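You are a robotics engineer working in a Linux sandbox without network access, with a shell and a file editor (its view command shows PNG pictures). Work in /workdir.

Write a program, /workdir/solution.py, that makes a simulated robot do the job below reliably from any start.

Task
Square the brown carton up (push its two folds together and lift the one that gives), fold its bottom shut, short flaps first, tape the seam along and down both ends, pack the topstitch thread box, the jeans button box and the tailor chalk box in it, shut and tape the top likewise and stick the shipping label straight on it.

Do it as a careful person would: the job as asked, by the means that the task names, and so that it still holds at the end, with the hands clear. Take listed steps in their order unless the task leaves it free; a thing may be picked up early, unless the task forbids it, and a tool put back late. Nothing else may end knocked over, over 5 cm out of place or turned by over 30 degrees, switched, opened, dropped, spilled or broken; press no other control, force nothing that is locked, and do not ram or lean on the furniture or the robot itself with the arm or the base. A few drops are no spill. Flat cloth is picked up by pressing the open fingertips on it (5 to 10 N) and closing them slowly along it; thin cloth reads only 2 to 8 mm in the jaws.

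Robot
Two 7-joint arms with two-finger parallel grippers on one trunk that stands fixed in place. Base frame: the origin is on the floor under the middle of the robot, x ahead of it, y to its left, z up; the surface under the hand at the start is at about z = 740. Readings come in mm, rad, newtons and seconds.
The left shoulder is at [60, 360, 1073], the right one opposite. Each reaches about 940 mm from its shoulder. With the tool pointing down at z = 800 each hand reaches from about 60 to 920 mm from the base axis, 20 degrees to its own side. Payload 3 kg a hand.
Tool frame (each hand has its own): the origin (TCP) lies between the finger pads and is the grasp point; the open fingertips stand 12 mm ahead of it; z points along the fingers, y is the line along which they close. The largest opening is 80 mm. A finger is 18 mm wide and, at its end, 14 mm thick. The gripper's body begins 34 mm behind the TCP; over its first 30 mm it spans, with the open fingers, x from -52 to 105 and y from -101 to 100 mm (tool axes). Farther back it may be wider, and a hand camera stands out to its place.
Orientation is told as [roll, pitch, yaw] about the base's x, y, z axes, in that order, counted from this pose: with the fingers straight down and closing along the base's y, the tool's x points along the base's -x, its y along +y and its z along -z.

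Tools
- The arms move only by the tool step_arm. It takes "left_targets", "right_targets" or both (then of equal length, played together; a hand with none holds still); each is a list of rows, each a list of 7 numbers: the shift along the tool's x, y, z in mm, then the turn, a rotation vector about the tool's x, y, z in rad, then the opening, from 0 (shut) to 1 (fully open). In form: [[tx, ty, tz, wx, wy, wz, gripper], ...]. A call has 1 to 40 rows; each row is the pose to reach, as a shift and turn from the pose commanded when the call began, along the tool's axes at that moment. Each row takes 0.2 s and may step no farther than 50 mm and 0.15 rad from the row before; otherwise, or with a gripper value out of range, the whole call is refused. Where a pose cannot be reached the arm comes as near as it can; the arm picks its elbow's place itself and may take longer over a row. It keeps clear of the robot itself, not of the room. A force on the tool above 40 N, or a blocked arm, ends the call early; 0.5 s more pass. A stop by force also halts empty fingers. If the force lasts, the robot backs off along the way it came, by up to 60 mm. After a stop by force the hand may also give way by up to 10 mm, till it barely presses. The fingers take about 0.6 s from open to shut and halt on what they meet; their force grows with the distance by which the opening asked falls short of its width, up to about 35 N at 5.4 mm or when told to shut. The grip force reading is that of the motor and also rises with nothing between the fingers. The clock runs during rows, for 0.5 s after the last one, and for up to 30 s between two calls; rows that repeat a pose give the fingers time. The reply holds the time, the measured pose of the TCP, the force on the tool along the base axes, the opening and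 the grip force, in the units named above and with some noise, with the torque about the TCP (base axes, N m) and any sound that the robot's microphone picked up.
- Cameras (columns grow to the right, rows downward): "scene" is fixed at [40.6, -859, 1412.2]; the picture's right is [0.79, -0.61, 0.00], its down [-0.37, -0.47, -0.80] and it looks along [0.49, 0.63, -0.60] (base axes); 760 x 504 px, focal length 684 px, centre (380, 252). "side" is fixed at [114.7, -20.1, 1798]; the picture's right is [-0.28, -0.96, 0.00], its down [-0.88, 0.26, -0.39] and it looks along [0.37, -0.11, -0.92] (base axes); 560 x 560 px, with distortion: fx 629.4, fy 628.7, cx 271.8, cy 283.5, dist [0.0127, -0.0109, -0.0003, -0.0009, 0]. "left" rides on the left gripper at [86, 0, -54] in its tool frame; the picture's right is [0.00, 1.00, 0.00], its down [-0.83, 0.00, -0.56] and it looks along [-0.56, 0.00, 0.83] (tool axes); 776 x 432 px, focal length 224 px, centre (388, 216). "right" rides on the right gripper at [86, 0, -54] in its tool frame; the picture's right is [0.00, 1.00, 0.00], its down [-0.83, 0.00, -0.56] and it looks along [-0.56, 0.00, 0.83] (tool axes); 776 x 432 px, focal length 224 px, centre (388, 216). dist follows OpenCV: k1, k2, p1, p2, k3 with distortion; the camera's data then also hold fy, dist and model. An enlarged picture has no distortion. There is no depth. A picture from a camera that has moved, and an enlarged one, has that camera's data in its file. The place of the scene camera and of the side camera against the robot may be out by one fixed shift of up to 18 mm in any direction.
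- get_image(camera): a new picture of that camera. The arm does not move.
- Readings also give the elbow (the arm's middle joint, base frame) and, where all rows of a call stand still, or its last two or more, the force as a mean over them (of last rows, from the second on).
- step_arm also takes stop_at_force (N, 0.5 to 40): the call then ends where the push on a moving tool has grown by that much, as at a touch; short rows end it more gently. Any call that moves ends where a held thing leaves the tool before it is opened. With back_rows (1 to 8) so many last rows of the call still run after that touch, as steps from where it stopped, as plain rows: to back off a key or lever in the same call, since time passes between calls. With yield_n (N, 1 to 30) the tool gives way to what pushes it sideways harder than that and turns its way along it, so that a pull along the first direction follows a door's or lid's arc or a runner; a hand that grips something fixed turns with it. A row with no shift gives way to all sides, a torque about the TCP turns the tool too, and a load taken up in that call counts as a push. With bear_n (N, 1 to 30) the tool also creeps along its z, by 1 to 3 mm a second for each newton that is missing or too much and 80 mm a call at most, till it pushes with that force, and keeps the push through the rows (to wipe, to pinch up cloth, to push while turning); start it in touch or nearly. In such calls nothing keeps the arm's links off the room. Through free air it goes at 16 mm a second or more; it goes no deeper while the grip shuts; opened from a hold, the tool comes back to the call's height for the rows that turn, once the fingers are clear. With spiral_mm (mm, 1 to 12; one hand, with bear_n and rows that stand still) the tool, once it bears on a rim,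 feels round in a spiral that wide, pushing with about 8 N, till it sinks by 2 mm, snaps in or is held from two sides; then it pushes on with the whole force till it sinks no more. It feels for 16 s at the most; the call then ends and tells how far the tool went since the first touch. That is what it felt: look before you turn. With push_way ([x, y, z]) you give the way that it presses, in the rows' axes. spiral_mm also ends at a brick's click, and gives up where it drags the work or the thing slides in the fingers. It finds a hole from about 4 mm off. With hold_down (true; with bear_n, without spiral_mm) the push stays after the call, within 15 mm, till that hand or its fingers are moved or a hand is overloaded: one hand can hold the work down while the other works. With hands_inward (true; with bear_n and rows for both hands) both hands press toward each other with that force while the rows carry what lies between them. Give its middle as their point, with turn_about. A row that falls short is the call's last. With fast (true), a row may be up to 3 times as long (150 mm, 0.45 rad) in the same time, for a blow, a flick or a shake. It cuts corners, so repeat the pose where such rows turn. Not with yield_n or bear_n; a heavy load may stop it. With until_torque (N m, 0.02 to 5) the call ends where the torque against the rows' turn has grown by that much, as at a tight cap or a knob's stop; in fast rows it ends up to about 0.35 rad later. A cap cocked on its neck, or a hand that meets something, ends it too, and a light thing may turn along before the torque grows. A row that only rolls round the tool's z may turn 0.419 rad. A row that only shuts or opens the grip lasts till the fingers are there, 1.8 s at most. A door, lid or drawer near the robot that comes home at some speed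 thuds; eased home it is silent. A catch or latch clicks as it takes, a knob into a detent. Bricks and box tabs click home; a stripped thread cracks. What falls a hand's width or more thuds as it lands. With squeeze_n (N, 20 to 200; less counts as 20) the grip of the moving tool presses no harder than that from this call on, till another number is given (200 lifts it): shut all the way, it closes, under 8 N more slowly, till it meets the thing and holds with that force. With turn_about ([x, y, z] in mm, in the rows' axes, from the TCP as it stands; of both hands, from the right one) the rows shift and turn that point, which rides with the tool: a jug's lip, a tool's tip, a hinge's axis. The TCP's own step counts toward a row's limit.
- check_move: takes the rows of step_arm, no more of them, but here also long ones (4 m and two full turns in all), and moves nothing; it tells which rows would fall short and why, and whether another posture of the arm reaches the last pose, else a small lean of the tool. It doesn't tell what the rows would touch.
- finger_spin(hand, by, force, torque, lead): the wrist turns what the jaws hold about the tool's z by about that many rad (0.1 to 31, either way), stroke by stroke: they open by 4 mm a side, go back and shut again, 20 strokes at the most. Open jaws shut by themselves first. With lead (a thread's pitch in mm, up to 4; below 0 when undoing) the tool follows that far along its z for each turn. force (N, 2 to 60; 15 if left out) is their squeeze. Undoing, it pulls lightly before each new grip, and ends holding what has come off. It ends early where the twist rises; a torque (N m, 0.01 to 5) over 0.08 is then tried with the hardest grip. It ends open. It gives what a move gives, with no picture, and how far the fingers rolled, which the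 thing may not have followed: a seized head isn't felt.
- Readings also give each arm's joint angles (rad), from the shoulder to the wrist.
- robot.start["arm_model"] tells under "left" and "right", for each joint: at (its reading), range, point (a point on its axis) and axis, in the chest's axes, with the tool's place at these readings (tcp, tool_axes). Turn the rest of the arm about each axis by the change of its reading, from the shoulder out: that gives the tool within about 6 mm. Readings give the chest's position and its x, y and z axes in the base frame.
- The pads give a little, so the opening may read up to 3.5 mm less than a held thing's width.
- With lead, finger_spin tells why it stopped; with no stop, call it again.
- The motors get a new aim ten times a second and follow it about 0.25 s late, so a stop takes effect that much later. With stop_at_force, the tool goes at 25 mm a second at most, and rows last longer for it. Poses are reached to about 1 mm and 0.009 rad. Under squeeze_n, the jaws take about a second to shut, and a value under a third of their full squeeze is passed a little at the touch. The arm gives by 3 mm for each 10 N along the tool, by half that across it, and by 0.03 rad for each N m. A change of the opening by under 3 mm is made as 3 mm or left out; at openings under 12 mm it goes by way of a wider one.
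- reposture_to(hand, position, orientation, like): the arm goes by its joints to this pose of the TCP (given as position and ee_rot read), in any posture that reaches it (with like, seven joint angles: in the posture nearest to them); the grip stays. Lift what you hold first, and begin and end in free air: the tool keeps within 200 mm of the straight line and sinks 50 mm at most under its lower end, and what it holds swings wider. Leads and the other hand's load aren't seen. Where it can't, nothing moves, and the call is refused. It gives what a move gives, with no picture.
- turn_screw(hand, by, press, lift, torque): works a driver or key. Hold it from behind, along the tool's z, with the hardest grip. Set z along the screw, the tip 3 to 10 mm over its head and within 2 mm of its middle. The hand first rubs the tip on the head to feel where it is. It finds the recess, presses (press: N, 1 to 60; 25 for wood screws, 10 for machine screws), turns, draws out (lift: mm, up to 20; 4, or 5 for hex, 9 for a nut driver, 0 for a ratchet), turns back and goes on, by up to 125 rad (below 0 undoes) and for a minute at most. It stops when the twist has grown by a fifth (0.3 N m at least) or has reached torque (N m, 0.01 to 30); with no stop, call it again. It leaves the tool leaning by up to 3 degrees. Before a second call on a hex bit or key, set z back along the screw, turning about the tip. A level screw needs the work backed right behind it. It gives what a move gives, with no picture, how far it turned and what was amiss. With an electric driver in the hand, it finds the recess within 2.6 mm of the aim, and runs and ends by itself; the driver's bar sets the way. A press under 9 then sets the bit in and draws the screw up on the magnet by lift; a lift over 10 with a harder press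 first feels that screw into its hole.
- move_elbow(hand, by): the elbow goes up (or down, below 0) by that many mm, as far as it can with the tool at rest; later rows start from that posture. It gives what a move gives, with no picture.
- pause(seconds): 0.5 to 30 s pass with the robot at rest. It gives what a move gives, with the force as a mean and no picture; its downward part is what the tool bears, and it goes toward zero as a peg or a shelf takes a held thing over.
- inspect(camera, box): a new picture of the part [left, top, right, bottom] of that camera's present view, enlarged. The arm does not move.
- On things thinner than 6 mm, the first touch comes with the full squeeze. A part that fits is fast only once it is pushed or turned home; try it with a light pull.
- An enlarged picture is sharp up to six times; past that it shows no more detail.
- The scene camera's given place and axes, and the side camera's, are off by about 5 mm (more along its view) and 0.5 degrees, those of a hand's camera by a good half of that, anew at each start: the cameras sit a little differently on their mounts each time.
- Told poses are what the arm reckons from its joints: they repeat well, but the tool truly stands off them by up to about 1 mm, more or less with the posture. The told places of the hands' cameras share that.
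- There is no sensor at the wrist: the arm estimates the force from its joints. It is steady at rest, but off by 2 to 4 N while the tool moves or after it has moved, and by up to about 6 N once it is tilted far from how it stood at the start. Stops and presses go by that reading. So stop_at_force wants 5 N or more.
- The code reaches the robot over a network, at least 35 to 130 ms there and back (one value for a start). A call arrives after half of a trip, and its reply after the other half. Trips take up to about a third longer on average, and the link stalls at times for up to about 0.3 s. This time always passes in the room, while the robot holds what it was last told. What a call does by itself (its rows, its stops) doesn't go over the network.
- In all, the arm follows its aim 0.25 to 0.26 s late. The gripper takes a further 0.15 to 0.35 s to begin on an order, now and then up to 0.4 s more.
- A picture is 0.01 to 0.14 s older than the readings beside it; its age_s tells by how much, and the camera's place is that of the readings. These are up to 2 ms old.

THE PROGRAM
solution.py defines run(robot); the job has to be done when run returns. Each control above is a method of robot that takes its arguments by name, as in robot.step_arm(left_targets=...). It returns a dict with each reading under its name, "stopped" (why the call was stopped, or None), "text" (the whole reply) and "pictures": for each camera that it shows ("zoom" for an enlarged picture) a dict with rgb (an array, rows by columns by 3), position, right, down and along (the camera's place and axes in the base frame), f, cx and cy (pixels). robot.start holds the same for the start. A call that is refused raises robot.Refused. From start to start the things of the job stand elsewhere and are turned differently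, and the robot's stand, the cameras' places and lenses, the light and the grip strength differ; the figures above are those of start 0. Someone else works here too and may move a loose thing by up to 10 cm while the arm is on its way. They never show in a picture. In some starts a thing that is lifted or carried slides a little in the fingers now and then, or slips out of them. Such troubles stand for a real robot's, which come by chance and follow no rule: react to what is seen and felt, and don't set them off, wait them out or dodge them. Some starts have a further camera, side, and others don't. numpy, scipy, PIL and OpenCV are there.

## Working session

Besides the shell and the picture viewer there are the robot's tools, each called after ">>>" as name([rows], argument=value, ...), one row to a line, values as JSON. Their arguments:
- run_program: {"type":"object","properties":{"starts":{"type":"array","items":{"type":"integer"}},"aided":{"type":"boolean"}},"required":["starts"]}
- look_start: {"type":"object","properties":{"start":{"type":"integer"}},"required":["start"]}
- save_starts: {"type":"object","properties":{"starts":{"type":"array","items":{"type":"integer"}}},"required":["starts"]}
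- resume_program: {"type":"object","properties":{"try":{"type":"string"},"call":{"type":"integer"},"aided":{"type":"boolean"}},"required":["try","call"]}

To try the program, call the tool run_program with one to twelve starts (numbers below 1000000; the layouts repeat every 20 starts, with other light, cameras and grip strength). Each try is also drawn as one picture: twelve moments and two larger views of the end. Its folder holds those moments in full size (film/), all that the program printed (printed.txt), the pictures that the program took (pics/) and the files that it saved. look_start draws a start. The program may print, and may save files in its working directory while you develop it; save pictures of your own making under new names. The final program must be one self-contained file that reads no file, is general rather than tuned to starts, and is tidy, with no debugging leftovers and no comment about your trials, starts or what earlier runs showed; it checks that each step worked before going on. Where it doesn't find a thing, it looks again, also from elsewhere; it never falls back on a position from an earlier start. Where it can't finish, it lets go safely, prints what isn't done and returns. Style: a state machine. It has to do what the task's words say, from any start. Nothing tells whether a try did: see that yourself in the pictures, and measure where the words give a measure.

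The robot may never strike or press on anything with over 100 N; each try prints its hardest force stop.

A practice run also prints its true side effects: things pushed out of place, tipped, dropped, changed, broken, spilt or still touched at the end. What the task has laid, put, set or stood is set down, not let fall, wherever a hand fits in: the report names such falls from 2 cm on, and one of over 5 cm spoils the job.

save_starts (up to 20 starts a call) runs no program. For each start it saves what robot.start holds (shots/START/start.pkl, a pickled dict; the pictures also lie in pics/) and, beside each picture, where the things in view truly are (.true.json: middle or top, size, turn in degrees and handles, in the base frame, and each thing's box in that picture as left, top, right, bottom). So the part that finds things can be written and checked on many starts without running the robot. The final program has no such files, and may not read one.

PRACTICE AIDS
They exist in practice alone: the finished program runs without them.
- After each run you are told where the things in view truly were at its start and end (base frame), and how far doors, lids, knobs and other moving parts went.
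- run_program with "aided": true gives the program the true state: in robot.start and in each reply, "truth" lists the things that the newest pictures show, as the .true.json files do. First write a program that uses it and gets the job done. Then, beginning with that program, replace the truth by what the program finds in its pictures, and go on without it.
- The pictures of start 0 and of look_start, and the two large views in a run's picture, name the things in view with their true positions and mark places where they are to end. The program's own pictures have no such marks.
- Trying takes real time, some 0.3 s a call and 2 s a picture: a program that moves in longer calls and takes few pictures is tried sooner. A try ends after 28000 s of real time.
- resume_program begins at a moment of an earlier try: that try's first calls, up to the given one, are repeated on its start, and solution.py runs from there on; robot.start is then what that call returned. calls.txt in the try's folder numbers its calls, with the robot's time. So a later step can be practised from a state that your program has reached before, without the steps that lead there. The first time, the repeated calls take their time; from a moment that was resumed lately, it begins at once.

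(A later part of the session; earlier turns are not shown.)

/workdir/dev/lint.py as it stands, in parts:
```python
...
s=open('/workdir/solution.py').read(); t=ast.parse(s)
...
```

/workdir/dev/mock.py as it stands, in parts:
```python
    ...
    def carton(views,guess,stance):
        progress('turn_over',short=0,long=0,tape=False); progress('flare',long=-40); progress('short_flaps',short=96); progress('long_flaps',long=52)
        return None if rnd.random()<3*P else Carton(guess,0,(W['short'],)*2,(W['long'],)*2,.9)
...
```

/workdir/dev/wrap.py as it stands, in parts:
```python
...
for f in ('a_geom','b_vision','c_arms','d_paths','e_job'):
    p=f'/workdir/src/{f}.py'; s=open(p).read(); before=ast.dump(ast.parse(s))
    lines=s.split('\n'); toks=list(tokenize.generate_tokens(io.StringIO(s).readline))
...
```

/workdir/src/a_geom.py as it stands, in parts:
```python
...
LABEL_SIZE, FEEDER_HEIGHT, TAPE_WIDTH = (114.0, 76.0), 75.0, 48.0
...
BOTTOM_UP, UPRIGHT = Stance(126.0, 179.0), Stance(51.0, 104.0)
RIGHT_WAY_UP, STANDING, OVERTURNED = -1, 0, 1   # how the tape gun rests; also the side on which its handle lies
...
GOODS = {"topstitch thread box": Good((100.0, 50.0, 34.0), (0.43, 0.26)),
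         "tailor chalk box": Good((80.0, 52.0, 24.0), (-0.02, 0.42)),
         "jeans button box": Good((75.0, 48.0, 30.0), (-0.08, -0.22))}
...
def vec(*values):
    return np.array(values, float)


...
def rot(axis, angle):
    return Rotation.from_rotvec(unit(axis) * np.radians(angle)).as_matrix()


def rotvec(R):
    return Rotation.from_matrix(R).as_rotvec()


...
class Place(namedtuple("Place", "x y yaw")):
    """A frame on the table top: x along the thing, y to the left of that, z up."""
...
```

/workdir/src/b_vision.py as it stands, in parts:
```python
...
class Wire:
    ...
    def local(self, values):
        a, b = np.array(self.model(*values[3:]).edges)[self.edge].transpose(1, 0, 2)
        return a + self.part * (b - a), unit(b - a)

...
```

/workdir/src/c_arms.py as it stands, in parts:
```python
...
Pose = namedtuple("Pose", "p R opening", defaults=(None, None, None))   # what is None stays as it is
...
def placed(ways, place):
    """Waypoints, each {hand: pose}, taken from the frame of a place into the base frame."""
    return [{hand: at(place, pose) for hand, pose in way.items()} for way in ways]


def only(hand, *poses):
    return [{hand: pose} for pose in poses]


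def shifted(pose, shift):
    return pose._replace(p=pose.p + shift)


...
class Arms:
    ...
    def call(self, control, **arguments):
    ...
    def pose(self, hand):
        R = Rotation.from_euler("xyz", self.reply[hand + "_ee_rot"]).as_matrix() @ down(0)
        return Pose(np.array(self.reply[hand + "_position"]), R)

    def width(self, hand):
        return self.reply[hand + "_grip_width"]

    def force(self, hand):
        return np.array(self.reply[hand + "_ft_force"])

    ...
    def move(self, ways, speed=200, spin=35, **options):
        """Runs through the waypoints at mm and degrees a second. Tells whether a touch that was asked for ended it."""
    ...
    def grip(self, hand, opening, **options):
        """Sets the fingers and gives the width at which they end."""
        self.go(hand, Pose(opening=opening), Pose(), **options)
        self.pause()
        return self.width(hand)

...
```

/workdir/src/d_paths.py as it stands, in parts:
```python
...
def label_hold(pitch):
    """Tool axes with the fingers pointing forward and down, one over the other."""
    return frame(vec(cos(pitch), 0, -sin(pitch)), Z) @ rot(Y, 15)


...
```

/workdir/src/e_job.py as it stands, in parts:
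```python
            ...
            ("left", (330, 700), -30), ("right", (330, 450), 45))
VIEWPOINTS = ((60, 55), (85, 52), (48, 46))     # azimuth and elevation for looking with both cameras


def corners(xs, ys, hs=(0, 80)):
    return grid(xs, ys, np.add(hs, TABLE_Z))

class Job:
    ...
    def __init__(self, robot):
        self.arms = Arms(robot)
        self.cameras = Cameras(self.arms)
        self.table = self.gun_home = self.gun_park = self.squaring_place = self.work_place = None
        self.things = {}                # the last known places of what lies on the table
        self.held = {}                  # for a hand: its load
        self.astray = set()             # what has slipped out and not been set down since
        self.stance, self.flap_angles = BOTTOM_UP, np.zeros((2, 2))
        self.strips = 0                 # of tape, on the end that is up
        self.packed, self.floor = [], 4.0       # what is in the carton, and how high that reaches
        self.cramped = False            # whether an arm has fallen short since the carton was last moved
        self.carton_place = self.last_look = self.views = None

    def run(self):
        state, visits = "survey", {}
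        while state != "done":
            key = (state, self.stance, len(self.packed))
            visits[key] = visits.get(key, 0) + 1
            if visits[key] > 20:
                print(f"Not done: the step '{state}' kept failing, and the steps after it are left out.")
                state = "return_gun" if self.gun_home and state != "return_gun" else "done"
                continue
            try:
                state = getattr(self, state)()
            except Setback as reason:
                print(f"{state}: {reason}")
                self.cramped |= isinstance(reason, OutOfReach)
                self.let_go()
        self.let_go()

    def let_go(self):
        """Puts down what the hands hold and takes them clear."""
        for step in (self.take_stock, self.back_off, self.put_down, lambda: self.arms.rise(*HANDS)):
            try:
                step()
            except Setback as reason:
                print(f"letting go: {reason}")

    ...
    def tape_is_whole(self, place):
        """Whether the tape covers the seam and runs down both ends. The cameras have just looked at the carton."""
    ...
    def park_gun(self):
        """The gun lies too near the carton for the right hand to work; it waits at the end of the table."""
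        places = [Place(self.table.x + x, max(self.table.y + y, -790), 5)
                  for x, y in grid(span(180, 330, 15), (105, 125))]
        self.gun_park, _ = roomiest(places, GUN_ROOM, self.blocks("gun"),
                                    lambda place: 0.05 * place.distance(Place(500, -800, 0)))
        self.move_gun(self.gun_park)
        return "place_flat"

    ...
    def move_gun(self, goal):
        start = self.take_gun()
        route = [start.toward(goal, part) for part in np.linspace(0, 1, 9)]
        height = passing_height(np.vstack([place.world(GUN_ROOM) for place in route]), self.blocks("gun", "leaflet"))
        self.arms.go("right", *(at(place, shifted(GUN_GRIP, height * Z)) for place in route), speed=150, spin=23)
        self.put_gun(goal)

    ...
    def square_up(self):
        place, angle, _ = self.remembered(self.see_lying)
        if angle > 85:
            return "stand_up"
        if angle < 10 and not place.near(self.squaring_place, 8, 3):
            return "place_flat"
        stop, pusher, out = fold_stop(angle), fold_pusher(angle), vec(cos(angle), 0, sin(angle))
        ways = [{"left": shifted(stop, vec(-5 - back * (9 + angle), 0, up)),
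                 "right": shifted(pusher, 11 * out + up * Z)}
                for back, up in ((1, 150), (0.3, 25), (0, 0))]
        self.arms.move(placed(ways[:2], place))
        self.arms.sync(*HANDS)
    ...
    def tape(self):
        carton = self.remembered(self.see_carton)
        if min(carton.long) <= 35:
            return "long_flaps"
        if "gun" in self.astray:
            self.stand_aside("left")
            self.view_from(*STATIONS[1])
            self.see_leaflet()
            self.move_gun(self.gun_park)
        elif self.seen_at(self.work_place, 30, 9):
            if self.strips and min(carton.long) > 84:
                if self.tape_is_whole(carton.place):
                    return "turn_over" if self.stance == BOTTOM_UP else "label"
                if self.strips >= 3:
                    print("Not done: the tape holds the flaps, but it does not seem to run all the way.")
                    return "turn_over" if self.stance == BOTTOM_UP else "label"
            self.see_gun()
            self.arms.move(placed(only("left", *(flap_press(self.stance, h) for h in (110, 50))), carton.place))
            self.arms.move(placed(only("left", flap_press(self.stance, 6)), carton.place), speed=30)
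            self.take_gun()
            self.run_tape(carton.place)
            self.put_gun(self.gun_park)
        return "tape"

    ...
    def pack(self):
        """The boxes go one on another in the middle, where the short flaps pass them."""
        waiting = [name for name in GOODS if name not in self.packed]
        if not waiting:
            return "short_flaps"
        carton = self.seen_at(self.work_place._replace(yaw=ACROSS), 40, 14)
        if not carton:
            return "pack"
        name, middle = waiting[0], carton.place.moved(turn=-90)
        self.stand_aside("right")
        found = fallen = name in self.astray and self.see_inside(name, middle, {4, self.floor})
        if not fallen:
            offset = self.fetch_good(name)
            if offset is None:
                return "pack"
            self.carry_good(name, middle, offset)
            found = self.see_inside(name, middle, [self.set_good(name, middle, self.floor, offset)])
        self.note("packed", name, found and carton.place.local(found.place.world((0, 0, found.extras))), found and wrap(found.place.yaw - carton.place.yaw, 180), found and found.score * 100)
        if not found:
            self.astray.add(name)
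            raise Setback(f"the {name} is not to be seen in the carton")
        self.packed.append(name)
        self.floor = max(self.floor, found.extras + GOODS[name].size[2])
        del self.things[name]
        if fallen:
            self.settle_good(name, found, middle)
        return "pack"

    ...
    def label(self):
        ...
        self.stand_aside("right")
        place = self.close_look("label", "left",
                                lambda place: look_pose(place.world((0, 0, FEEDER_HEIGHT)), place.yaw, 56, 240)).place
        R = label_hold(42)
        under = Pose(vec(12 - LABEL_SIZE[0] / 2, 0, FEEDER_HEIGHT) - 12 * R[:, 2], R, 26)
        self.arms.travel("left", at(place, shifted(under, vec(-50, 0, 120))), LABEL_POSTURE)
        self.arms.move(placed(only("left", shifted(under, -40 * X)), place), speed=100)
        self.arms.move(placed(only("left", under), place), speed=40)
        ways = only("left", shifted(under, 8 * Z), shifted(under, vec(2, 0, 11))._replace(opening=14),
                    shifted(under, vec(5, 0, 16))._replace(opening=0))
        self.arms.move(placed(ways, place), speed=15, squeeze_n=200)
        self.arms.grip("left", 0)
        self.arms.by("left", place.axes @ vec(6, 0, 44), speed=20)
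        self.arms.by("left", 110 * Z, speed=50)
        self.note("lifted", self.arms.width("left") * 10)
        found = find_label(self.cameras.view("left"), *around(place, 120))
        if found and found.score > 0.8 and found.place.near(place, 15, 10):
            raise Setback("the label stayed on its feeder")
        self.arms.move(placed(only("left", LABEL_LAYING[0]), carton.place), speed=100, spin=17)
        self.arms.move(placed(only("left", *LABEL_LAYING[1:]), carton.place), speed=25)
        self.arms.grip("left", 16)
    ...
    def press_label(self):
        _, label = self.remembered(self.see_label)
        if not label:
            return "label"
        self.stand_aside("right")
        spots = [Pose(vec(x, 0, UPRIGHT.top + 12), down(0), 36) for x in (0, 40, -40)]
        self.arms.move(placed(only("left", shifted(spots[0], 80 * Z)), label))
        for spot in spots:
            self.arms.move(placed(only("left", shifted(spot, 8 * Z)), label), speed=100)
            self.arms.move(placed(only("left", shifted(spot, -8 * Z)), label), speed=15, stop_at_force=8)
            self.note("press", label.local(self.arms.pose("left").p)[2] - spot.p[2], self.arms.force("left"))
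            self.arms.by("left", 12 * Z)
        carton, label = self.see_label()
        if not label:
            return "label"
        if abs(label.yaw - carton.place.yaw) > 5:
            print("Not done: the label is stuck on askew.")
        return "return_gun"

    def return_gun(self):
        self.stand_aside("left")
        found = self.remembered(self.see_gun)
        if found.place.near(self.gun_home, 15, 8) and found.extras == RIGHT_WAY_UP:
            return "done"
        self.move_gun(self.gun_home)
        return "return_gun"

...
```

View /workdir/v/a.png

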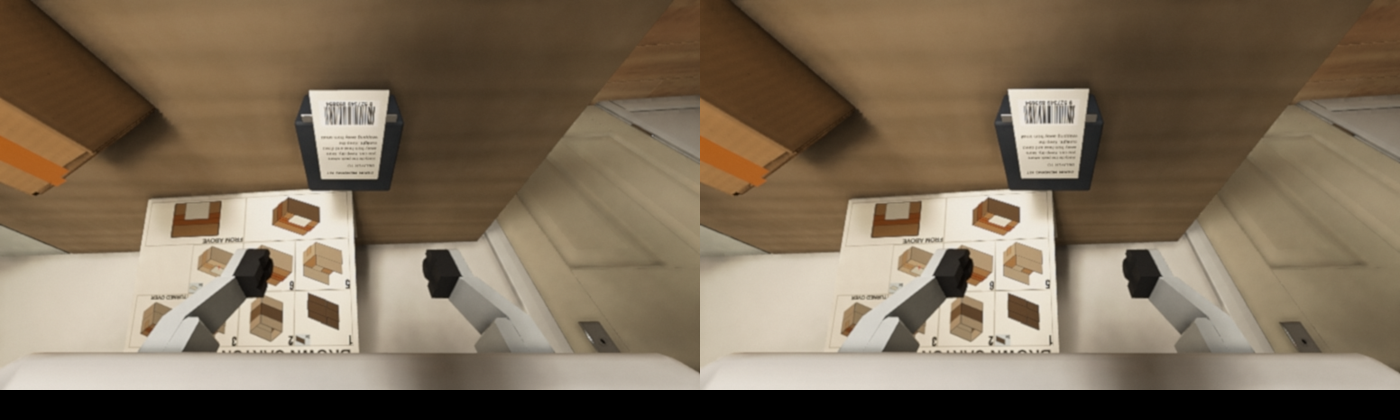

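```bash
cd /workdir; awk '$1>=449 && $1<=480 {printf "%s:%s:%s ", $1,$2,substr($4,1,4)}' runs/095_start112/calls.txt; echo; grep -n "^LABEL_POSTURE" src/*.py; sed -n '/^def label_hold/,/^LABEL_MIDDLE/p' src/d_paths.py; python3 - <<'E'
import pickle,glob,numpy as np
for f in sorted(glob.glob('/workdir/runs/091*_start*/replies.pkl'))+sorted(glob.glob('/workdir/runs/076*_start52/replies.pkl')):
    R=[r for r in pickle.load(open(f,'rb')) if r['state']=='label' and 'left_position' in r]
    i=[k for k,r in enumerate(R) if r['control']=='reposture_to' and abs(r['left_grip_width']-26)<2]
    if i:
        i=i[0]; print(f[14:25],np.rint(R[i+2]['left_position']),np.round(R[i+2]['left_joint angles'],2),[np.rint(r['left_ft_force']).astype(int).tolist() for r in R[i+1:i+7]])
E
```

```text
449:987.6:repo 450:987.7:insp 451:989.5:step 452:993.0:step 453:995.8:repo 454:997.8:step 455:999.4:step 456:1001.4:step 457:1002.6:paus 458:1004.2:step 459:1005.3:paus 460:1007.2:step 461:1009.0:step 462:1011.0:repo 463:1012.6:step 464:1015.1:repo 465:1015.2:insp 466:1015.4:insp 467:1018.7:repo 468:1020.6:repo 469:1020.7:insp 470:1022.4:step 471:1023.8:step 472:1026.6:repo 473:1028.6:step 474:1030.2:step 475:1032.2:step 476:1033.2:step 477:1034.4:paus 478:1037.4:step 479:1040.2:step 480:1040.3:get_ 
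src/d_paths.py:207:LABEL_POSTURE = (0.03, 0.54, 0.72, 2.31, -1.76, 1.1, 0.69)
def label_hold(pitch):
    """Tool axes with the fingers pointing forward and down, one over the other."""
    return frame(vec(cos(pitch), 0, -sin(pitch)), Z) @ rot(Y, 15)


LABEL_POSTURE = (0.03, 0.54, 0.72, 2.31, -1.76, 1.1, 0.69)
LABEL_MIDDLE = vec(25, 34, UPRIGHT.top)
091_start79 [568. 108. 822.] [-0.1   0.56  0.66  2.26 -1.99  0.9   0.65] [[-1, -2, 2], [0, -3, 2], [-1, -2, 4], [0, -3, 4], [0, -3, 4], [0, -2, 2]]
091_start80 [528. -16. 822.] [ 0.15  0.69  0.72  2.09 -1.78  1.11  0.62] [[1, 0, -1], [1, 0, -1], [1, -1, 5], [0, 0, 6], [1, 0, 6], [0, 1, -1]]
091_start81 [562. 162. 822.] [ 0.43  0.39 -0.04  2.31 -2.68  0.45  1.11] [[0, 0, 1], [-1, 2, 0], [-2, 2, 2], [-2, 1, 2], [-2, 1, 2], [1, -1, -1]]
091_start82 [592.  27. 823.] [ 0.12  0.68  0.61  2.03 -1.8   1.    0.56] [[-2, 1, 0], [-1, -1, 0], [1, 1, 3], [2, 1, 2], [0, 3, 5], [-2, 1, 0]]
091_start83 [592. 177. 822.] [-0.21  0.53  0.62  2.28 -2.05  0.84  0.67] [[0, 1, 1], [-1, -1, 0], [-9, 2, 10], [-8, 2, 9], [-8, 3, 9], [0, 1, 0]]
091_start84 [677. -74. 822.] [ 0.8   1.06 -0.02  1.16 -0.94  1.19  0.31] [[-1, 1, -1], [0, 0, -3], [-1, 0, 1], [-1, 1, 2], [-1, 1, 2], [0, -1, -4]]
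091_start85 [461.  81. 823.] [ 0.53  0.38  0.28  2.39 -1.52  0.94  0.84] [[2, -1, -3], [1, 0, -4], [-5, -1, 8], [-4, -1, 6], [-4, -1, 7], [2, 0, -2]]
091_start86 [598. 103. 822.] [-0.13  0.66  0.73  2.15 -1.9   1.02  0.59] [[1, 1, 1], [0, 0, 1], [3, 2, 2], [3, 2, 3], [3, 2, 3], [1, 2, 0]]
091_start87 [542.  77. 822.] [-0.14  0.63  0.83  2.27 -1.91  1.08  0.65] [[-1, 0, -2], [0, 0, -2], [-2, -1, 6], [-2, 0, 7], [-2, 0, 7], [-1, -1, -3]]
076_start52 [550.  89. 823.] [-0.06  0.55  0.68  2.28 -1.95  0.93  0.65] [[-1, 0, 3], [-2, 0, 2], [-1, 1, 2], [-1, 1, 3], [-2, 1, 4], [-1, 0, 0]]
```

```bash
cd /workdir; cat > dev/x23.py <<'E'

def experiment(job):
    a=job.arms; R=label_hold(42)
    under = Pose(vec(12 - LABEL_SIZE[0] / 2, 0, FEEDER_HEIGHT) - 12 * R[:, 2], R, 26)
    p,Rn,_=a.pose("left"); yaw=np.degrees(rotvec(Rn@R.T)[2]); o=p-rot(Z,yaw)@(under.p+vec(-50,0,120)); place=Place(o[0],o[1],yaw)
    a.aim["left"]=a.aim["left"]._replace(opening=26)
    def lab():
        a.call("get_image",camera="left"); t=a.truth.get("shipping label"); return t and r1(place.local(t["centre"]))
    print("label rel",lab())
    V={"old":[(0,8,26),(2,11,14),(5,16,0)],"new":[(0,8,26),(4,14,14),(6,19,0)]}
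    for name,dx,dz in (("new",0,0),("old",0,0),("new",-3,0),("new",3,0),("new",0,-2),("new",-3,2),("old",-3,0),("old",3,0)):
        u=shifted(under,vec(dx,0,dz))
        a.move(placed(only("left",shifted(u,-40*X)),place),speed=100); a.move(placed(only("left",u),place),speed=40); f0=a.force("left"); s=""
        try:
            a.move(placed(only("left",*[shifted(u,vec(x,0,z))._replace(opening=w) for x,z,w in V[name]]),place),speed=15,squeeze_n=200,stop_at_force=30) and print("TOUCH")
            f1=a.force("left"); a.grip("left",0)
        except Setback as e: s=str(e); f1=a.force("left")
        print(name,dx,dz,s,np.rint(f1-f0),np.rint(a.force("left")-f0),"w",a.width("left"),lab())
        a.grip("left",26); a.move(placed(only("left",u,shifted(u,-40*X)),place),speed=25)
E
dev/build exp=x23
```

```text
(no output)
```

>>> resume_program(try="095_start112", call=453, aided=true)

```text
start 112: the program ran to its end; ended at 1099 s after 75 calls; force stops 0; side effects: none; picture: runs/096_start112/film.png
truly, at the start (base frame, mm): brown carton middle [450.0, -178.0, 742.0], turned -75.0 degrees; topstitch thread box middle [414.0, 174.0, 757.0], turned 166.0 degrees; brown carton inside top [407.0, -189.0, 818.0], turned -75.0 degrees; jeans button box middle [483.0, 67.0, 755.0], turned 170.0 degrees; tailor chalk box middle [375.0, 71.0, 752.0], turned -152.0 degrees; shipping label middle [603.0, 90.0, 815.0], turned -94.0 degrees; brown carton back top flap middle [574.0, -300.0, 751.0], turned to 0.0 degrees (shut 90.0, open 0.0); brown carton back wall middle [488.0, -323.0, 751.0], turned to 178.0 degrees (shut 90.0, open 0.0); brown carton right wall middle [497.0, -357.0, 744.0], turned to 2.0 degrees (shut 90.0, open 0.0);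 brown carton front top flap middle [536.0, -155.0, 742.0], turned to 0.0 degrees (shut 90.0, open 0.0); red tape gun middle [521.0, -518.0, 769.0], turned 14.0 degrees; label feeder middle [629.0, 89.0, 777.0], turned -94.0 degrees; brown carton left top flap middle [523.0, -122.0, 748.0], turned to 0.0 degrees (shut 90.0, open 0.0); carton leaflet middle [852.0, -124.0, 873.0], turned -89.0 degrees; brown carton back bottom flap middle [403.0, -345.0, 751.0], turned to 0.0 degrees (shut 90.0, open 0.0); brown carton right bottom flap middle [415.0, -378.0, 744.0], turned to -0.0 degrees (shut 90.0, open 0.0)
truly, at the end (base frame, mm): brown carton middle [535.0, -357.0, 792.0], turned -160.0 degrees; topstitch thread box middle [506.0, -285.0, 761.0], turned 110.0 degrees; brown carton inside top [508.0, -285.0, 748.0], turned -160.0 degrees; jeans button box middle [507.0, -291.0, 816.0], turned 110.0 degrees; tailor chalk box middle [506.0, -292.0, 789.0], turned 110.0 degrees; shipping label middle [603.0, 89.0, 815.0], turned -94.0 degrees; label feeder middle [628.0, 88.0, 777.0], turned -94.0 degrees; brown carton back wall middle [476.0, -215.0, 792.0], turned to 92.4 degrees (shut 90.0, open 0.0); brown carton back top flap middle [489.0, -250.0, 843.0], turned to 90.4 degrees (shut 90.0, open 0.0); brown carton back bottom flap middle [489.0, -250.0, 742.0], turned to 90.0 degrees (shut 90.0, open 0.0); brown carton left wall middle [610.0, -247.0, 792.0], turned to 87.6 degrees (shut 90.0, open 0.0); brown carton left top flap middle [575.0, -261.0, 834.0], turned to 97.2 degrees (shut 90.0, open 0.0); brown carton left bottom flap middle [575.0, -261.0, 748.0], turned to 94.1 degrees (shut 90.0, open 0.0); brown carton right top flap middle [435.0,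 -310.0, 835.0], turned to 95.9 degrees (shut 90.0, open 0.0); brown carton front top flap middle [521.0, -321.0, 843.0], turned to 90.5 degrees (shut 90.0, open 0.0); red tape gun middle [504.0, -674.0, 769.0], turned 5.0 degrees
truly, parts that move: brown carton back top flap turns from 90 (shut) to 0 (open) degrees: 0 at the start, -74.5 to 90.5 on the way, 90.4 at the end; brown carton back wall turns from 90 (shut) to 0 (open) degrees: 178 at the start, 45 to 178 on the way, 92.4 at the end; brown carton right wall turns from 90 (shut) to 0 (open) degrees: 2 at the start, 2 to 135 on the way, 87.6 at the end; brown carton front top flap turns from 90 (shut) to 0 (open) degrees: 0 at the start, -74.2 to 90.5 on the way, 90.5 at the end; brown carton left top flap turns from 90 (shut) to 0 (open) degrees: 0 at the start, 0 to 164.4 on the way, 97.2 at the end; brown carton back bottom flap turns from 90 (shut) to 0 (open) degrees: 0 at the start, -2 to 90.4 on the way, 90 at the end; brown carton right bottom flap turns from 90 (shut) to 0 (open) degrees: -0 at the start, -0 to 159.3 on the way, 90.7 at the end; brown carton left wall turns from 90 (shut) to 0 (open) degrees: 2 at the start, 2 to 135 on the way, 87.6 at the end
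label rel [-2.0, 0.0, 75.0]
   [4] MOVED shipping label [603.0, 90.0, 815.0] [607.0, 89.0, 829.0] -94.0 4
new 0 0  [ 0. -0. -1.] [-0. -0. -1.] w 0.3 [2.0, -0.7, 89.0]
   [8] MOVED shipping label [607.0, 89.0, 829.0] [603.0, 89.0, 824.0] -94.0 8
   [10] MOVED shipping label [603.0, 89.0, 824.0] [602.0, 89.0, 815.0] -94.0 0
   [13] MOVED shipping label [602.0, 89.0, 815.0] [607.0, 88.0, 828.0] -93.0 0
old 0 0  [-9.  5. 12.] [-9.  4. 13.] w 0.3 [2.1, -1.7, 88.0]
   [17] MOVED shipping label [607.0, 88.0, 828.0] [603.0, 89.0, 823.0] -93.0 7
   [19] MOVED shipping label [603.0, 89.0, 823.0] [602.0, 89.0, 815.0] -93.0 0
   [22] MOVED shipping label [602.0, 89.0, 815.0] [605.0, 88.0, 828.0] -94.0 0
new -3 0  [ 3. -0. -8.] [0. 1. 0.] w 0.3 [0.1, -1.9, 88.0]
   [26] MOVED shipping label [605.0, 88.0, 828.0] [601.0, 89.0, 823.0] -94.0 8
   [28] MOVED shipping label [601.0, 89.0, 823.0] [600.0, 89.0, 815.0] -94.0 0
   [31] MOVED shipping label [600.0, 89.0, 815.0] [606.0, 88.0, 830.0] -94.0 7
new 3 0  [ 1.  0. -0.] [ 0.  0. -0.] w 0.3 [1.1, -1.8, 90.0]
   [35] MOVED shipping label [606.0, 88.0, 830.0] [602.0, 88.0, 825.0] -94.0 9
   [37] MOVED shipping label [602.0, 88.0, 825.0] [601.0, 88.0, 815.0] -94.0 0
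   [40] MOVED shipping label [601.0, 88.0, 815.0] [606.0, 88.0, 828.0] -93.0 0
new 0 -2  [-3. -0.  1.] [-3. -0.  1.] w 0.3 [1.1, -1.8, 88.0]
   [44] MOVED shipping label [606.0, 88.0, 828.0] [602.0, 88.0, 823.0] -94.0 7
   [46] MOVED shipping label [602.0, 88.0, 823.0] [601.0, 88.0, 815.0] -94.0 0
   [49] MOVED shipping label [601.0, 88.0, 815.0] [607.0, 88.0, 828.0] -93.0 1
new -3 2  [ 0.  1. -1.] [ 1.  0. -2.] w 0.3 [2.1, -1.7, 88.0]
   [55] MOVED shipping label [604.0, 89.0, 823.0] [603.0, 89.0, 815.0] -94.0 0
   [58] MOVED shipping label [603.0, 89.0, 815.0] [607.0, 88.0, 828.0] -94.0 0
old -3 0  [ 2. -0.  5.] [ 2. -4.  4.] w 0.3 [2.1, -1.7, 88.0]
   [62] MOVED shipping label [607.0, 88.0, 828.0] [603.0, 89.0, 822.0] -94.0 0
   [64] MOVED shipping label [603.0, 89.0, 823.0] [602.0, 89.0, 815.0] -94.0 0
   [67] MOVED shipping label [602.0, 89.0, 815.0] [608.0, 88.0, 828.0] -94.0 0
old 3 0  [-2. -2.  4.] [-2. -1.  4.] w 0.3 [3.1, -1.7, 88.0]
   [71] MOVED shipping label [608.0, 88.0, 828.0] [604.0, 89.0, 823.0] -94.0 7
   [73] MOVED shipping label [604.0, 89.0, 823.0] [603.0, 89.0, 815.0] -94.0 0
END t=1099 calls=73 fails=[]
```

```bash
cd /workdir; cat > /tmp/fix.py <<'E'
def sub(f,*pairs):
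    p=f'/workdir/src/{f}.py'; s=open(p).read()
    for a,b in pairs:
        assert s.count(a)==1,(f,a,s.count(a)); s=s.replace(a,b)
    open(p,'w').write(s)
sub('e_job',
('shifted(under, vec(2, 0, 11))._replace(opening=14)','shifted(under, vec(4, 0, 14))._replace(opening=14)'),
('shifted(under, vec(5, 0, 16))._replace(opening=0)','shifted(under, vec(6, 0, 19))._replace(opening=0)'),
('place.axes @ vec(6, 0, 44)','place.axes @ vec(5, 0, 41)'),
('''VIEWPOINTS = ((60, 55), (85, 52), (48, 46))     # azimuth and elevation for looking with both cameras
''','''VIEWPOINTS = ((60, 55), (85, 52), (48, 46))     # azimuth and elevation for looking with both cameras
SEALING = {BOTTOM_UP: "shut and tape the bottom", UPRIGHT: "shut and tape the top"}
STEPS = ("square the carton up", SEALING[BOTTOM_UP], *(f"pack the {name}" for name in GOODS), SEALING[UPRIGHT],
         "stick the label on straight")
'''),
('''        self.things = {}                # the last''','''        self.done = dict.fromkeys(STEPS, False)
        self.things = {}                # the last'''),
('''                print(f"Not done: the step '{state}' kept failing, and the steps after it are left out.")''',
 '''                print(f"{state}: given up")'''),
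('''            except Setback as reason:
                print(f"{state}: {reason}")''','''            except (Setback, ValueError) as reason:     # the latter where a plan has no option left
                print(f"{state}: {reason}")'''),
('''                self.let_go()
        self.let_go()
''','''                self.let_go()
        self.let_go()
        undone = [step for step, done in self.done.items() if not done]
        print(f"Not done: {'; '.join(undone)}." if undone else "The job is done.")
'''),
('''        self.move_gun(self.gun_park)
        return "place_flat"''','''        self.done["put the tape gun back"] = False
        self.move_gun(self.gun_park)
        return "place_flat"'''),
('''        if angle > 85:
            return "stand_up"''','''        self.done["square the carton up"] = angle > 85
        if angle > 85:
            return "stand_up"'''),
('''                if self.tape_is_whole(carton.place):
                    return "turn_over" if self.stance == BOTTOM_UP else "label"
                if self.strips >= 3:
                    print("Not done: the tape holds the flaps, but it does not seem to run all the way.")
                    return "turn_over" if self.stance == BOTTOM_UP else "label"
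''','''                whole = self.done[SEALING[self.stance]] = self.tape_is_whole(carton.place)
                if whole or self.strips >= 3:
                    return "turn_over" if self.stance == BOTTOM_UP else "label"
                print("tape: it holds the flaps, but does not seem to run all the way")
'''),
('''        self.packed.append(name)
''','''        self.packed.append(name)
        self.done[f"pack the {name}"] = True
'''),
('''        if abs(label.yaw - carton.place.yaw) > 5:
            print("Not done: the label is stuck on askew.")
''','''        self.done["stick the label on straight"] = abs(label.yaw - carton.place.yaw) < 5
'''),
('''found.extras == RIGHT_WAY_UP:
            return "done"''','''found.extras == RIGHT_WAY_UP:
            self.done["put the tape gun back"] = True
            return "done"'''),
)
E
python3 /tmp/fix.py; dev/build; python3 dev/mock.py 7,0,0 11,0.02,1 3,0.03,2 5,0.3,3| cut -c1-250; dev/build final; python3 dev/lint.py; grep -n -E '#|"""' src/b_vision.py src/d_paths.py | sed -E 's/^src\/(.)_[a-z]*.py:/\1/; s/^([a-z0-9]+):.*#/\1 #/; s/: +/ /' | cut -c1-135
```

```text
7 0.0 0 ok [] ['END t=0 calls=466 fails=[]']
11 0.02 1 ok [] ["ce_flat', 'tape', 'pack', 'pack', 'pack', 'label', 'label']"]
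3 0.03 2 ok [] ["ps', 'tape', 'tape', 'pack', 'tape', 'label', 'return_gun']"]
5 0.3 3 ok ['Not done: square the carton up; shut and tape the bottom; pack the top'] ["'survey', 'survey', 'survey', 'survey', 'survey', 'survey']"]
b3 # ---------------------------------------------------------------- pictures
b6 """A picture of a hand camera. `mount` corrects the camera's told place: shift, then turn, in its own axes."""
b24 """Pixels for each mm."""
b28 """Which points lie in the picture and clear of the camera's own fingers."""
b35 """Colours at an array of pixels."""
b42 """A view redrawn as seen from straight above, true to scale at one height. Rows run along x."""
b54 """How like paper it is. In warm light, paper is told from pale wood by being brighter than its surroundings."""
b59 """From 0 to 1: whether the values lie below or above those around them."""
b64 """From 0 to 1. The soft edges of shadows count for little."""
b71 """The place at which a pattern fits best, and its score.
b74 """
b106 # ---------------------------------------------------------------- fitting wire models
b108 # edges pairs of points; faces: parallelograms that hide what is behind
b127 """Which points can be seen from the eye past the faces."""
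b140 """Points along the edges of a model that one view can see. Its values are x, y, yaw and the model's extras."""
b161 """Looks across the edges. Gives pixels, normals, pixels per mm and the strength of an edge at each offset."""
b180 """Draws a wire model onto the edges in some views. `spread` tells how far each value may be from the guess."""
b206 """For some views: how well an edge in each of twelve directions is borne out near each pixel."""
b224 """How much speaks for a model with these values, at each of some shifts."""
b235 """The evidence for the best place about the guess, and the values there."""
b244 """Fits the model, after trying each of its last values over the whole of its range."""
b256 """The best fit of a hinged model, near the guess or else farther off. `shapes` are its likely extras."""
b266 """The outline of the pads of the open fingers, in the tool's frame."""
b272 """The camera's own open fingers. The picture is told in the frame of the tool, which is at p with the axes R."""
b280 """Of the sightings of one thing, those that bear one another out best."""
b287 """The cameras' mounts with which the pads are where they belong and each thing is at one place; and the places."""
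b310 # ---------------------------------------------------------------- the things of the job
b313 # flap angles, inward at -x and +x, at -y and +y
b324 """The label on its feeder; x points from the free edge of the label over the feeder."""
b334 """The tape gun on its side plate; x points from the handle to the roller."""
b341 """The tape gun on the rim of its roll and the end of its handle, with the side plate to the right."""
b348 """The tape gun with its side plate up. It rests on the hub of the roll and the end of the handle."""
b356 """The flat carton about the middle of its lower long wall; x points across the folds, to the long upper panel."""
b366 """The lying carton with its short walls at this angle, in the frame of the flat one."""
b378 """The standing carton. Its extras are the skew of its short walls and the angles of the upper flaps."""
b395 """The carton with its upper end taped. Its extra is the skew of its short walls."""
b407 """The place of the lying carton and the angle of its short walls, or None."""
b429 """The carton, if tape holds its upper end shut."""
b445 """The share of these points on the carton that is more orange than the card to the sides of the tape."""
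b465 """A box that stands on something at the height h, which is also given as the fit's extras."""
b486 """The label on the top of the carton that stands at this place."""
b497 """The plan at a height, how red it is and how like the tape, from which glare may take the colour."""
b504 """The tape gun. The fit's extras tell how it rests."""
b524 """The flat carton, by its outline and the slots between its flaps. It may reach out of the range of y."""
b533 """The middle of the foot of the instruction card that stands at the back of the table, or None."""
b543 """Steps along this axis, and how strong an edge runs right across a part of the table's plane at each."""
b550 """The near right corner of the table, or None. The near edge counts for less: the floor has lines of its own."""
d3 # ---------------------------------------------------------------- paths, each in the frame of its thing
d4 # The flat or lying carton x across the folds, from the middle of the lower long wall; y toward the top flaps.
d5 # The standing carton x along the seam, from its middle.
d7 # the seam's yaw for the short flaps; for the long flaps and the tape
d8 # seconds for which a crease is held bent, so that it sets
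d9 # in the frame of the tape gun
d10 # The hand leans so that the end of the handle lies under the camera, which keeps the gun from sagging in the jaws.
d12 # the nose's x; from there to the grip for turning the gun over
d16 """Both hands on the flat carton, to each side of its middle on a line at this yaw."""
d22 """The left fingers as a stop at the left fold. The hand leans out of the way as the wall rises."""
d29 """Where the right fold is, when the short walls stand at this angle."""
d34 """The right fingers at the right fold. They meet a flat carton high up, where a push has a lever to open it."""
d39 """From a touch on the right fold at the start angle, squeezes the folds together and carries that fold up."""
d47 """The right fingers on the upper corner, which is here at the start angle."""
d52 """The left fingers about the upper long flap at the bottom end of the lying carton."""
d57 """The TCP's place at which the fingertips, given from the TCP, lie on a flap that is folded inward by the angle."""
d64 """Both hands, each with its inner finger on a short flap."""
d77 """Both hands, each with both fingers on the outer or the inner face of a long flap."""
d90 """Both hands with their open fingers astride opposite corners of the shut end."""
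d97 """The right fingers on the end of the gun's handle, raised about the nose."""
d103 """What a gun that rests so needs next, and the poses of the right hand for that."""
d126 """Where fingers can press on the lying gun to slide it."""
d131 """Where a standing gun comes to lie when it is rolled over onto its side plate."""
d136 """The gun with its roller at x and at h over the top. The handle leans toward the near end by `lean`."""
d146 # The roller's x, its height over the top and the gun's lean, from the far wall to the cut at the near wall.
d155 # the elbow out, which turns the shoulder away from the handle
d159 """The left fingers on both long flaps, near the end that is taped last."""
d164 """The left fingers on the left edge of the top, clear of the gun."""
d170 """Both hands with their fingertips `half` to each side of a point, rolled with the carton about its cross axis."""
d187 """Lifts the clamped carton a little and rolls it forward onto its next side."""
d197 """The left fingers about the top of a box, across its width, with the camera tipped up."""
d203 """Tool axes with the fingers pointing forward and down, one over the other."""
d214 # ---------------------------------------------------------------- room on the table
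d220 """The room that a thing takes."""
d239 """About how far the nearest of the points is from the blocks."""
d251 """Points on the fingers, body, camera and wrist of a hand."""
d262 """Points on a hand, its wrist and the end of its forearm, for a pose in the base frame that points about down."""
d284 """How far points on the table have to be lifted to pass over the blocks."""
d309 """An arm's room at these poses: from the blocks, from the end of its reach and from the right shoulder."""
d315 """How far a wrist is from the axis of the right shoulder."""
d320 """Whether the left wrist has room to turn a carton over here or, once it is upright, to label it."""
d328 """Whether the arms reach a carton here, the left wrist has room at it, and the gun passes the shoulder."""
d338 """The place with enough room about the points, or the most, at the least cost; and the room there."""
```

>>> run_program(starts=[108,109,110,111,113,114,115,116,117,118,119,120])

```text
start 108: the program ran to its end; ended at 956 s after 441 calls; force stops 0; side effects: none; picture: runs/097_start108/film.png
truly, at the start (base frame, mm): brown carton middle [483.0, -200.0, 742.0], turned -95.0 degrees; topstitch thread box middle [549.0, 104.0, 757.0], turned -21.0 degrees; brown carton inside top [438.0, -196.0, 818.0], turned -95.0 degrees; jeans button box middle [470.0, -25.0, 755.0], turned 157.0 degrees; tailor chalk box middle [404.0, 185.0, 752.0], turned 96.0 degrees; shipping label middle [665.0, 32.0, 815.0], turned -92.0 degrees; label feeder middle [691.0, 32.0, 777.0], turned -92.0 degrees; brown carton back top flap middle [559.0, -356.0, 751.0], turned to 0.0 degrees (shut 90.0, open 0.0); brown carton front top flap middle [571.0, -207.0, 742.0], turned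 to 0.0 degrees (shut 90.0, open 0.0); brown carton back wall middle [470.0, -349.0, 751.0], turned to 178.0 degrees (shut 90.0, open 0.0); brown carton left top flap middle [570.0, -172.0, 748.0], turned to 0.0 degrees (shut 90.0, open 0.0); brown carton left wall middle [486.0, -165.0, 748.0], turned to 2.0 degrees (shut 90.0, open 0.0); carton leaflet middle [834.0, -323.0, 873.0], turned -98.0 degrees; brown carton back bottom flap middle [382.0, -342.0, 751.0], turned to 0.0 degrees (shut 90.0, open 0.0); red tape gun middle [521.0, -542.0, 769.0], turned 17.0 degrees; brown carton front bottom flap middle [394.0, -192.0, 742.0], turned to 0.0 degrees (shut 90.0, open 0.0)
truly, at the end (base frame, mm): brown carton middle [526.0, -354.0, 792.0], turned -159.0 degrees; topstitch thread box middle [496.0, -283.0, 761.0], turned -69.0 degrees; brown carton inside top [499.0, -282.0, 748.0], turned -159.0 degrees; jeans button box middle [500.0, -283.0, 817.0], turned -68.0 degrees; tailor chalk box middle [506.0, -280.0, 790.0], turned -69.0 degrees; shipping label middle [514.0, -236.0, 845.0], turned -69.0 degrees; red tape gun middle [520.0, -541.0, 769.0], turned 17.0 degrees; brown carton front top flap middle [512.0, -318.0, 843.0], turned to 90.5 degrees (shut 90.0, open 0.0); brown carton right top flap middle [427.0, -309.0, 835.0], turned to 96.3 degrees (shut 90.0, open 0.0); brown carton right wall middle [392.0, -324.0, 792.0], turned to 88.1 degrees (shut 90.0, open 0.0); brown carton back top flap middle [480.0, -248.0, 843.0], turned to 90.5 degrees (shut 90.0, open 0.0); brown carton left top flap middle [566.0, -258.0, 835.0], turned to 95.9 degrees (shut 90.0, open 0.0); brown carton front bottom flap middle [512.0, -318.0, 742.0], turned to 90.0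 degrees (shut 90.0, open 0.0); brown carton left wall middle [600.0, -243.0, 792.0], turned to 88.1 degrees (shut 90.0, open 0.0); brown carton back wall middle [466.0, -213.0, 792.0], turned to 91.9 degrees (shut 90.0, open 0.0)
truly, parts that move: brown carton back top flap turns from 90 (shut) to 0 (open) degrees: 0 at the start, -73.2 to 90.5 on the way, 90.5 at the end; brown carton front top flap turns from 90 (shut) to 0 (open) degrees: 0 at the start, -73.5 to 90.5 on the way, 90.5 at the end; brown carton back wall turns from 90 (shut) to 0 (open) degrees: 178 at the start, 45 to 178 on the way, 91.9 at the end; brown carton left top flap turns from 90 (shut) to 0 (open) degrees: 0 at the start, 0 to 163.9 on the way, 95.9 at the end; brown carton left wall turns from 90 (shut) to 0 (open) degrees: 2 at the start, 2 to 135 on the way, 88.1 at the end; brown carton back bottom flap turns from 90 (shut) to 0 (open) degrees: 0 at the start, -2.1 to 90.6 on the way, 90 at the end; brown carton front bottom flap turns from 90 (shut) to 0 (open) degrees: 0 at the start, 0 to 90.5 on the way, 90 at the end; brown carton left bottom flap turns from 90 (shut) to 0 (open) degrees: 0 at the start, 0 to 161.5 on the way, 91.3 at the end
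The job is done.

start 109: the program ran to its end; ended at 967 s after 445 calls; force stops 0; side effects: none; picture: runs/097_start109/film.png
truly, at the start (base frame, mm): brown carton middle [517.0, -285.0, 742.0], turned -104.0 degrees; topstitch thread box middle [574.0, -51.0, 757.0], turned -120.0 degrees; brown carton inside top [474.0, -274.0, 818.0], turned -104.0 degrees; jeans button box middle [569.0, 154.0, 755.0], turned 174.0 degrees; tailor chalk box middle [427.0, -60.0, 752.0], turned 35.0 degrees; shipping label middle [684.0, 29.0, 815.0], turned -81.0 degrees; brown carton back top flap middle [568.0, -452.0, 751.0], turned to 0.0 degrees (shut 90.0, open 0.0); brown carton back wall middle [481.0, -430.0, 751.0], turned to 178.0 degrees (shut 90.0, open 0.0); brown carton right top flap middle [555.0, -485.0, 744.0], turned to -0.0 degrees (shut 90.0, open 0.0); brown carton right wall middle [473.0, -465.0, 744.0], turned to 2.0 degrees (shut 90.0, open 0.0); label feeder middle [709.0, 33.0, 777.0], turned -81.0 degrees; brown carton front top flap middle [604.0, -306.0, 742.0], turned to 0.0 degrees (shut 90.0, open 0.0); brown carton back bottom flap middle [395.0, -409.0, 751.0], turned to 0.0 degrees (shut 90.0, open 0.0); brown carton left top flap middle [608.0, -271.0, 748.0], turned to 0.0 degrees (shut 90.0, open 0.0); brown carton right bottom flap middle [391.0, -444.0, 744.0], turned to -0.0 degrees (shut 90.0, open 0.0); brown carton left wall middle [526.0, -251.0, 748.0], turned to 2.0 degrees (shut 90.0, open 0.0)
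truly, at the end (base frame, mm): brown carton middle [506.0, -363.0, 792.0], turned -160.0 degrees; topstitch thread box middle [479.0, -291.0, 760.0], turned -70.0 degrees; brown carton inside top [480.0, -291.0, 748.0], turned -160.0 degrees; jeans button box middle [479.0, -290.0, 816.0], turned 110.0 degrees; tailor chalk box middle [479.0, -289.0, 789.0], turned 110.0 degrees; shipping label middle [501.0, -245.0, 845.0], turned -71.0 degrees; red tape gun middle [551.0, -660.0, 769.0], turned 24.0 degrees; brown carton front top flap middle [493.0, -327.0, 843.0], turned to 90.4 degrees (shut 90.0, open 0.0)
truly, parts that move: brown carton back top flap turns from 90 (shut) to 0 (open) degrees: 0 at the start, -73.2 to 90.5 on the way, 90.5 at the end; brown carton back wall turns from 90 (shut) to 0 (open) degrees: 178 at the start, 45 to 178 on the way, 92.1 at the end; brown carton right top flap turns from 90 (shut) to 0 (open) degrees: -0 at the start, -0.1 to 163.7 on the way, 96.4 at the end; brown carton right wall turns from 90 (shut) to 0 (open) degrees: 2 at the start, 2 to 135 on the way, 87.9 at the end; brown carton front top flap turns from 90 (shut) to 0 (open) degrees: 0 at the start, -73 to 90.5 on the way, 90.4 at the end; brown carton back bottom flap turns from 90 (shut) to 0 (open) degrees: 0 at the start, -2 to 90.5 on the way, 90 at the end; brown carton left top flap turns from 90 (shut) to 0 (open) degrees: 0 at the start, 0 to 163.8 on the way, 96.1 at the end; brown carton right bottom flap turns from 90 (shut) to 0 (open) degrees: -0 at the start, -0 to 162.6 on the way, 92.3 at the end
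The job is done.

start 110: the program ran to its end; ended at 1016 s after 455 calls; force stops 0; side effects: none; picture: runs/097_start110/film.png
truly, at the start (base frame, mm): brown carton middle [500.0, -113.0, 742.0], turned -85.0 degrees; topstitch thread box middle [535.0, 148.0, 757.0], turned 100.0 degrees; brown carton inside top [456.0, -117.0, 818.0], turned -85.0 degrees; jeans button box middle [437.0, 77.0, 755.0], turned 135.0 degrees; tailor chalk box middle [547.0, 289.0, 752.0], turned 53.0 degrees; shipping label middle [644.0, 224.0, 815.0], turned -88.0 degrees; brown carton back top flap middle [601.0, -255.0, 751.0], turned to 0.0 degrees (shut 90.0, open 0.0); brown carton right top flap middle [600.0, -290.0, 744.0], turned to -0.0 degrees (shut 90.0, open 0.0); brown carton back wall middle [513.0, -262.0, 751.0], turned to 178.0 degrees (shut 90.0, open 0.0); brown carton front top flap middle [589.0, -106.0, 742.0], turned to 0.0 degrees (shut 90.0, open 0.0); brown carton right wall middle [516.0, -298.0, 744.0], turned to 2.0 degrees (shut 90.0, open 0.0); brown carton left top flap middle [582.0, -71.0, 748.0], turned to 0.0 degrees (shut 90.0, open 0.0); carton leaflet middle [860.0, -107.0, 873.0], turned -80.0 degrees; label feeder middle [670.0, 225.0, 777.0], turned -88.0 degrees; brown carton left wall middle [498.0, -78.0, 748.0], turned to 2.0 degrees (shut 90.0, open 0.0); brown carton back bottom flap middle [424.0, -270.0, 751.0], turned to 0.0 degrees (shut 90.0, open 0.0)
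truly, at the end (base frame, mm): brown carton middle [516.0, -360.0, 792.0], turned -159.0 degrees; topstitch thread box middle [493.0, -301.0, 760.0], turned -68.0 degrees; brown carton inside top [489.0, -289.0, 748.0], turned -159.0 degrees; jeans button box middle [489.0, -291.0, 816.0], turned -69.0 degrees; tailor chalk box middle [487.0, -292.0, 789.0], turned -69.0 degrees; shipping label middle [503.0, -245.0, 845.0], turned -70.0 degrees; brown carton front top flap middle [502.0, -325.0, 843.0], turned to 90.4 degrees (shut 90.0, open 0.0); red tape gun middle [637.0, -507.0, 769.0], turned -15.0 degrees; brown carton left top flap middle [555.0, -264.0, 836.0], turned to 95.0 degrees (shut 90.0, open 0.0); brown carton right top flap middle [417.0, -315.0, 835.0], turned to 96.4 degrees (shut 90.0, open 0.0); brown carton back top flap middle [470.0, -255.0, 843.0], turned to 90.5 degrees (shut 90.0, open 0.0); brown carton left wall middle [590.0, -249.0, 792.0], turned to 88.0 degrees (shut 90.0, open 0.0); brown carton front bottom flap middle [502.0, -325.0, 742.0], turned to 90.0 degrees (shut 90.0, open 0.0); brown carton right wall middle [382.0, -330.0, 792.0], turned to 88.0 degrees (shut 90.0, open 0.0); brown carton left bottom flap middle [555.0, -264.0, 747.0], turned to 91.8 degrees (shut 90.0, open 0.0); brown carton back wall middle [456.0, -219.0, 792.0], turned to 92.0 degrees (shut 90.0, open 0.0)
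truly, parts that move: brown carton back top flap turns from 90 (shut) to 0 (open) degrees: 0 at the start, -75 to 90.5 on the way, 90.5 at the end; brown carton right top flap turns from 90 (shut) to 0 (open) degrees: -0 at the start, -0.1 to 163.8 on the way, 96.4 at the end; brown carton back wall turns from 90 (shut) to 0 (open) degrees: 178 at the start, 45.1 to 178 on the way, 92 at the end; brown carton front top flap turns from 90 (shut) to 0 (open) degrees: 0 at the start, -74.3 to 90.5 on the way, 90.4 at the end; brown carton right wall turns from 90 (shut) to 0 (open) degrees: 2 at the start, 2 to 134.9 on the way, 88 at the end; brown carton left top flap turns from 90 (shut) to 0 (open) degrees: 0 at the start, 0 to 162.1 on the way, 95 at the end; brown carton left wall turns from 90 (shut) to 0 (open) degrees: 2 at the start, 2 to 134.9 on the way, 88 at the end; brown carton back bottom flap turns from 90 (shut) to 0 (open) degrees: 0 at the start, -2 to 90.5 on the way, 90 at the end
The job is done.

start 111: the program ran to its end; ended at 1053 s after 488 calls; force stops 0; side effects: none; picture: runs/097_start111/film.png
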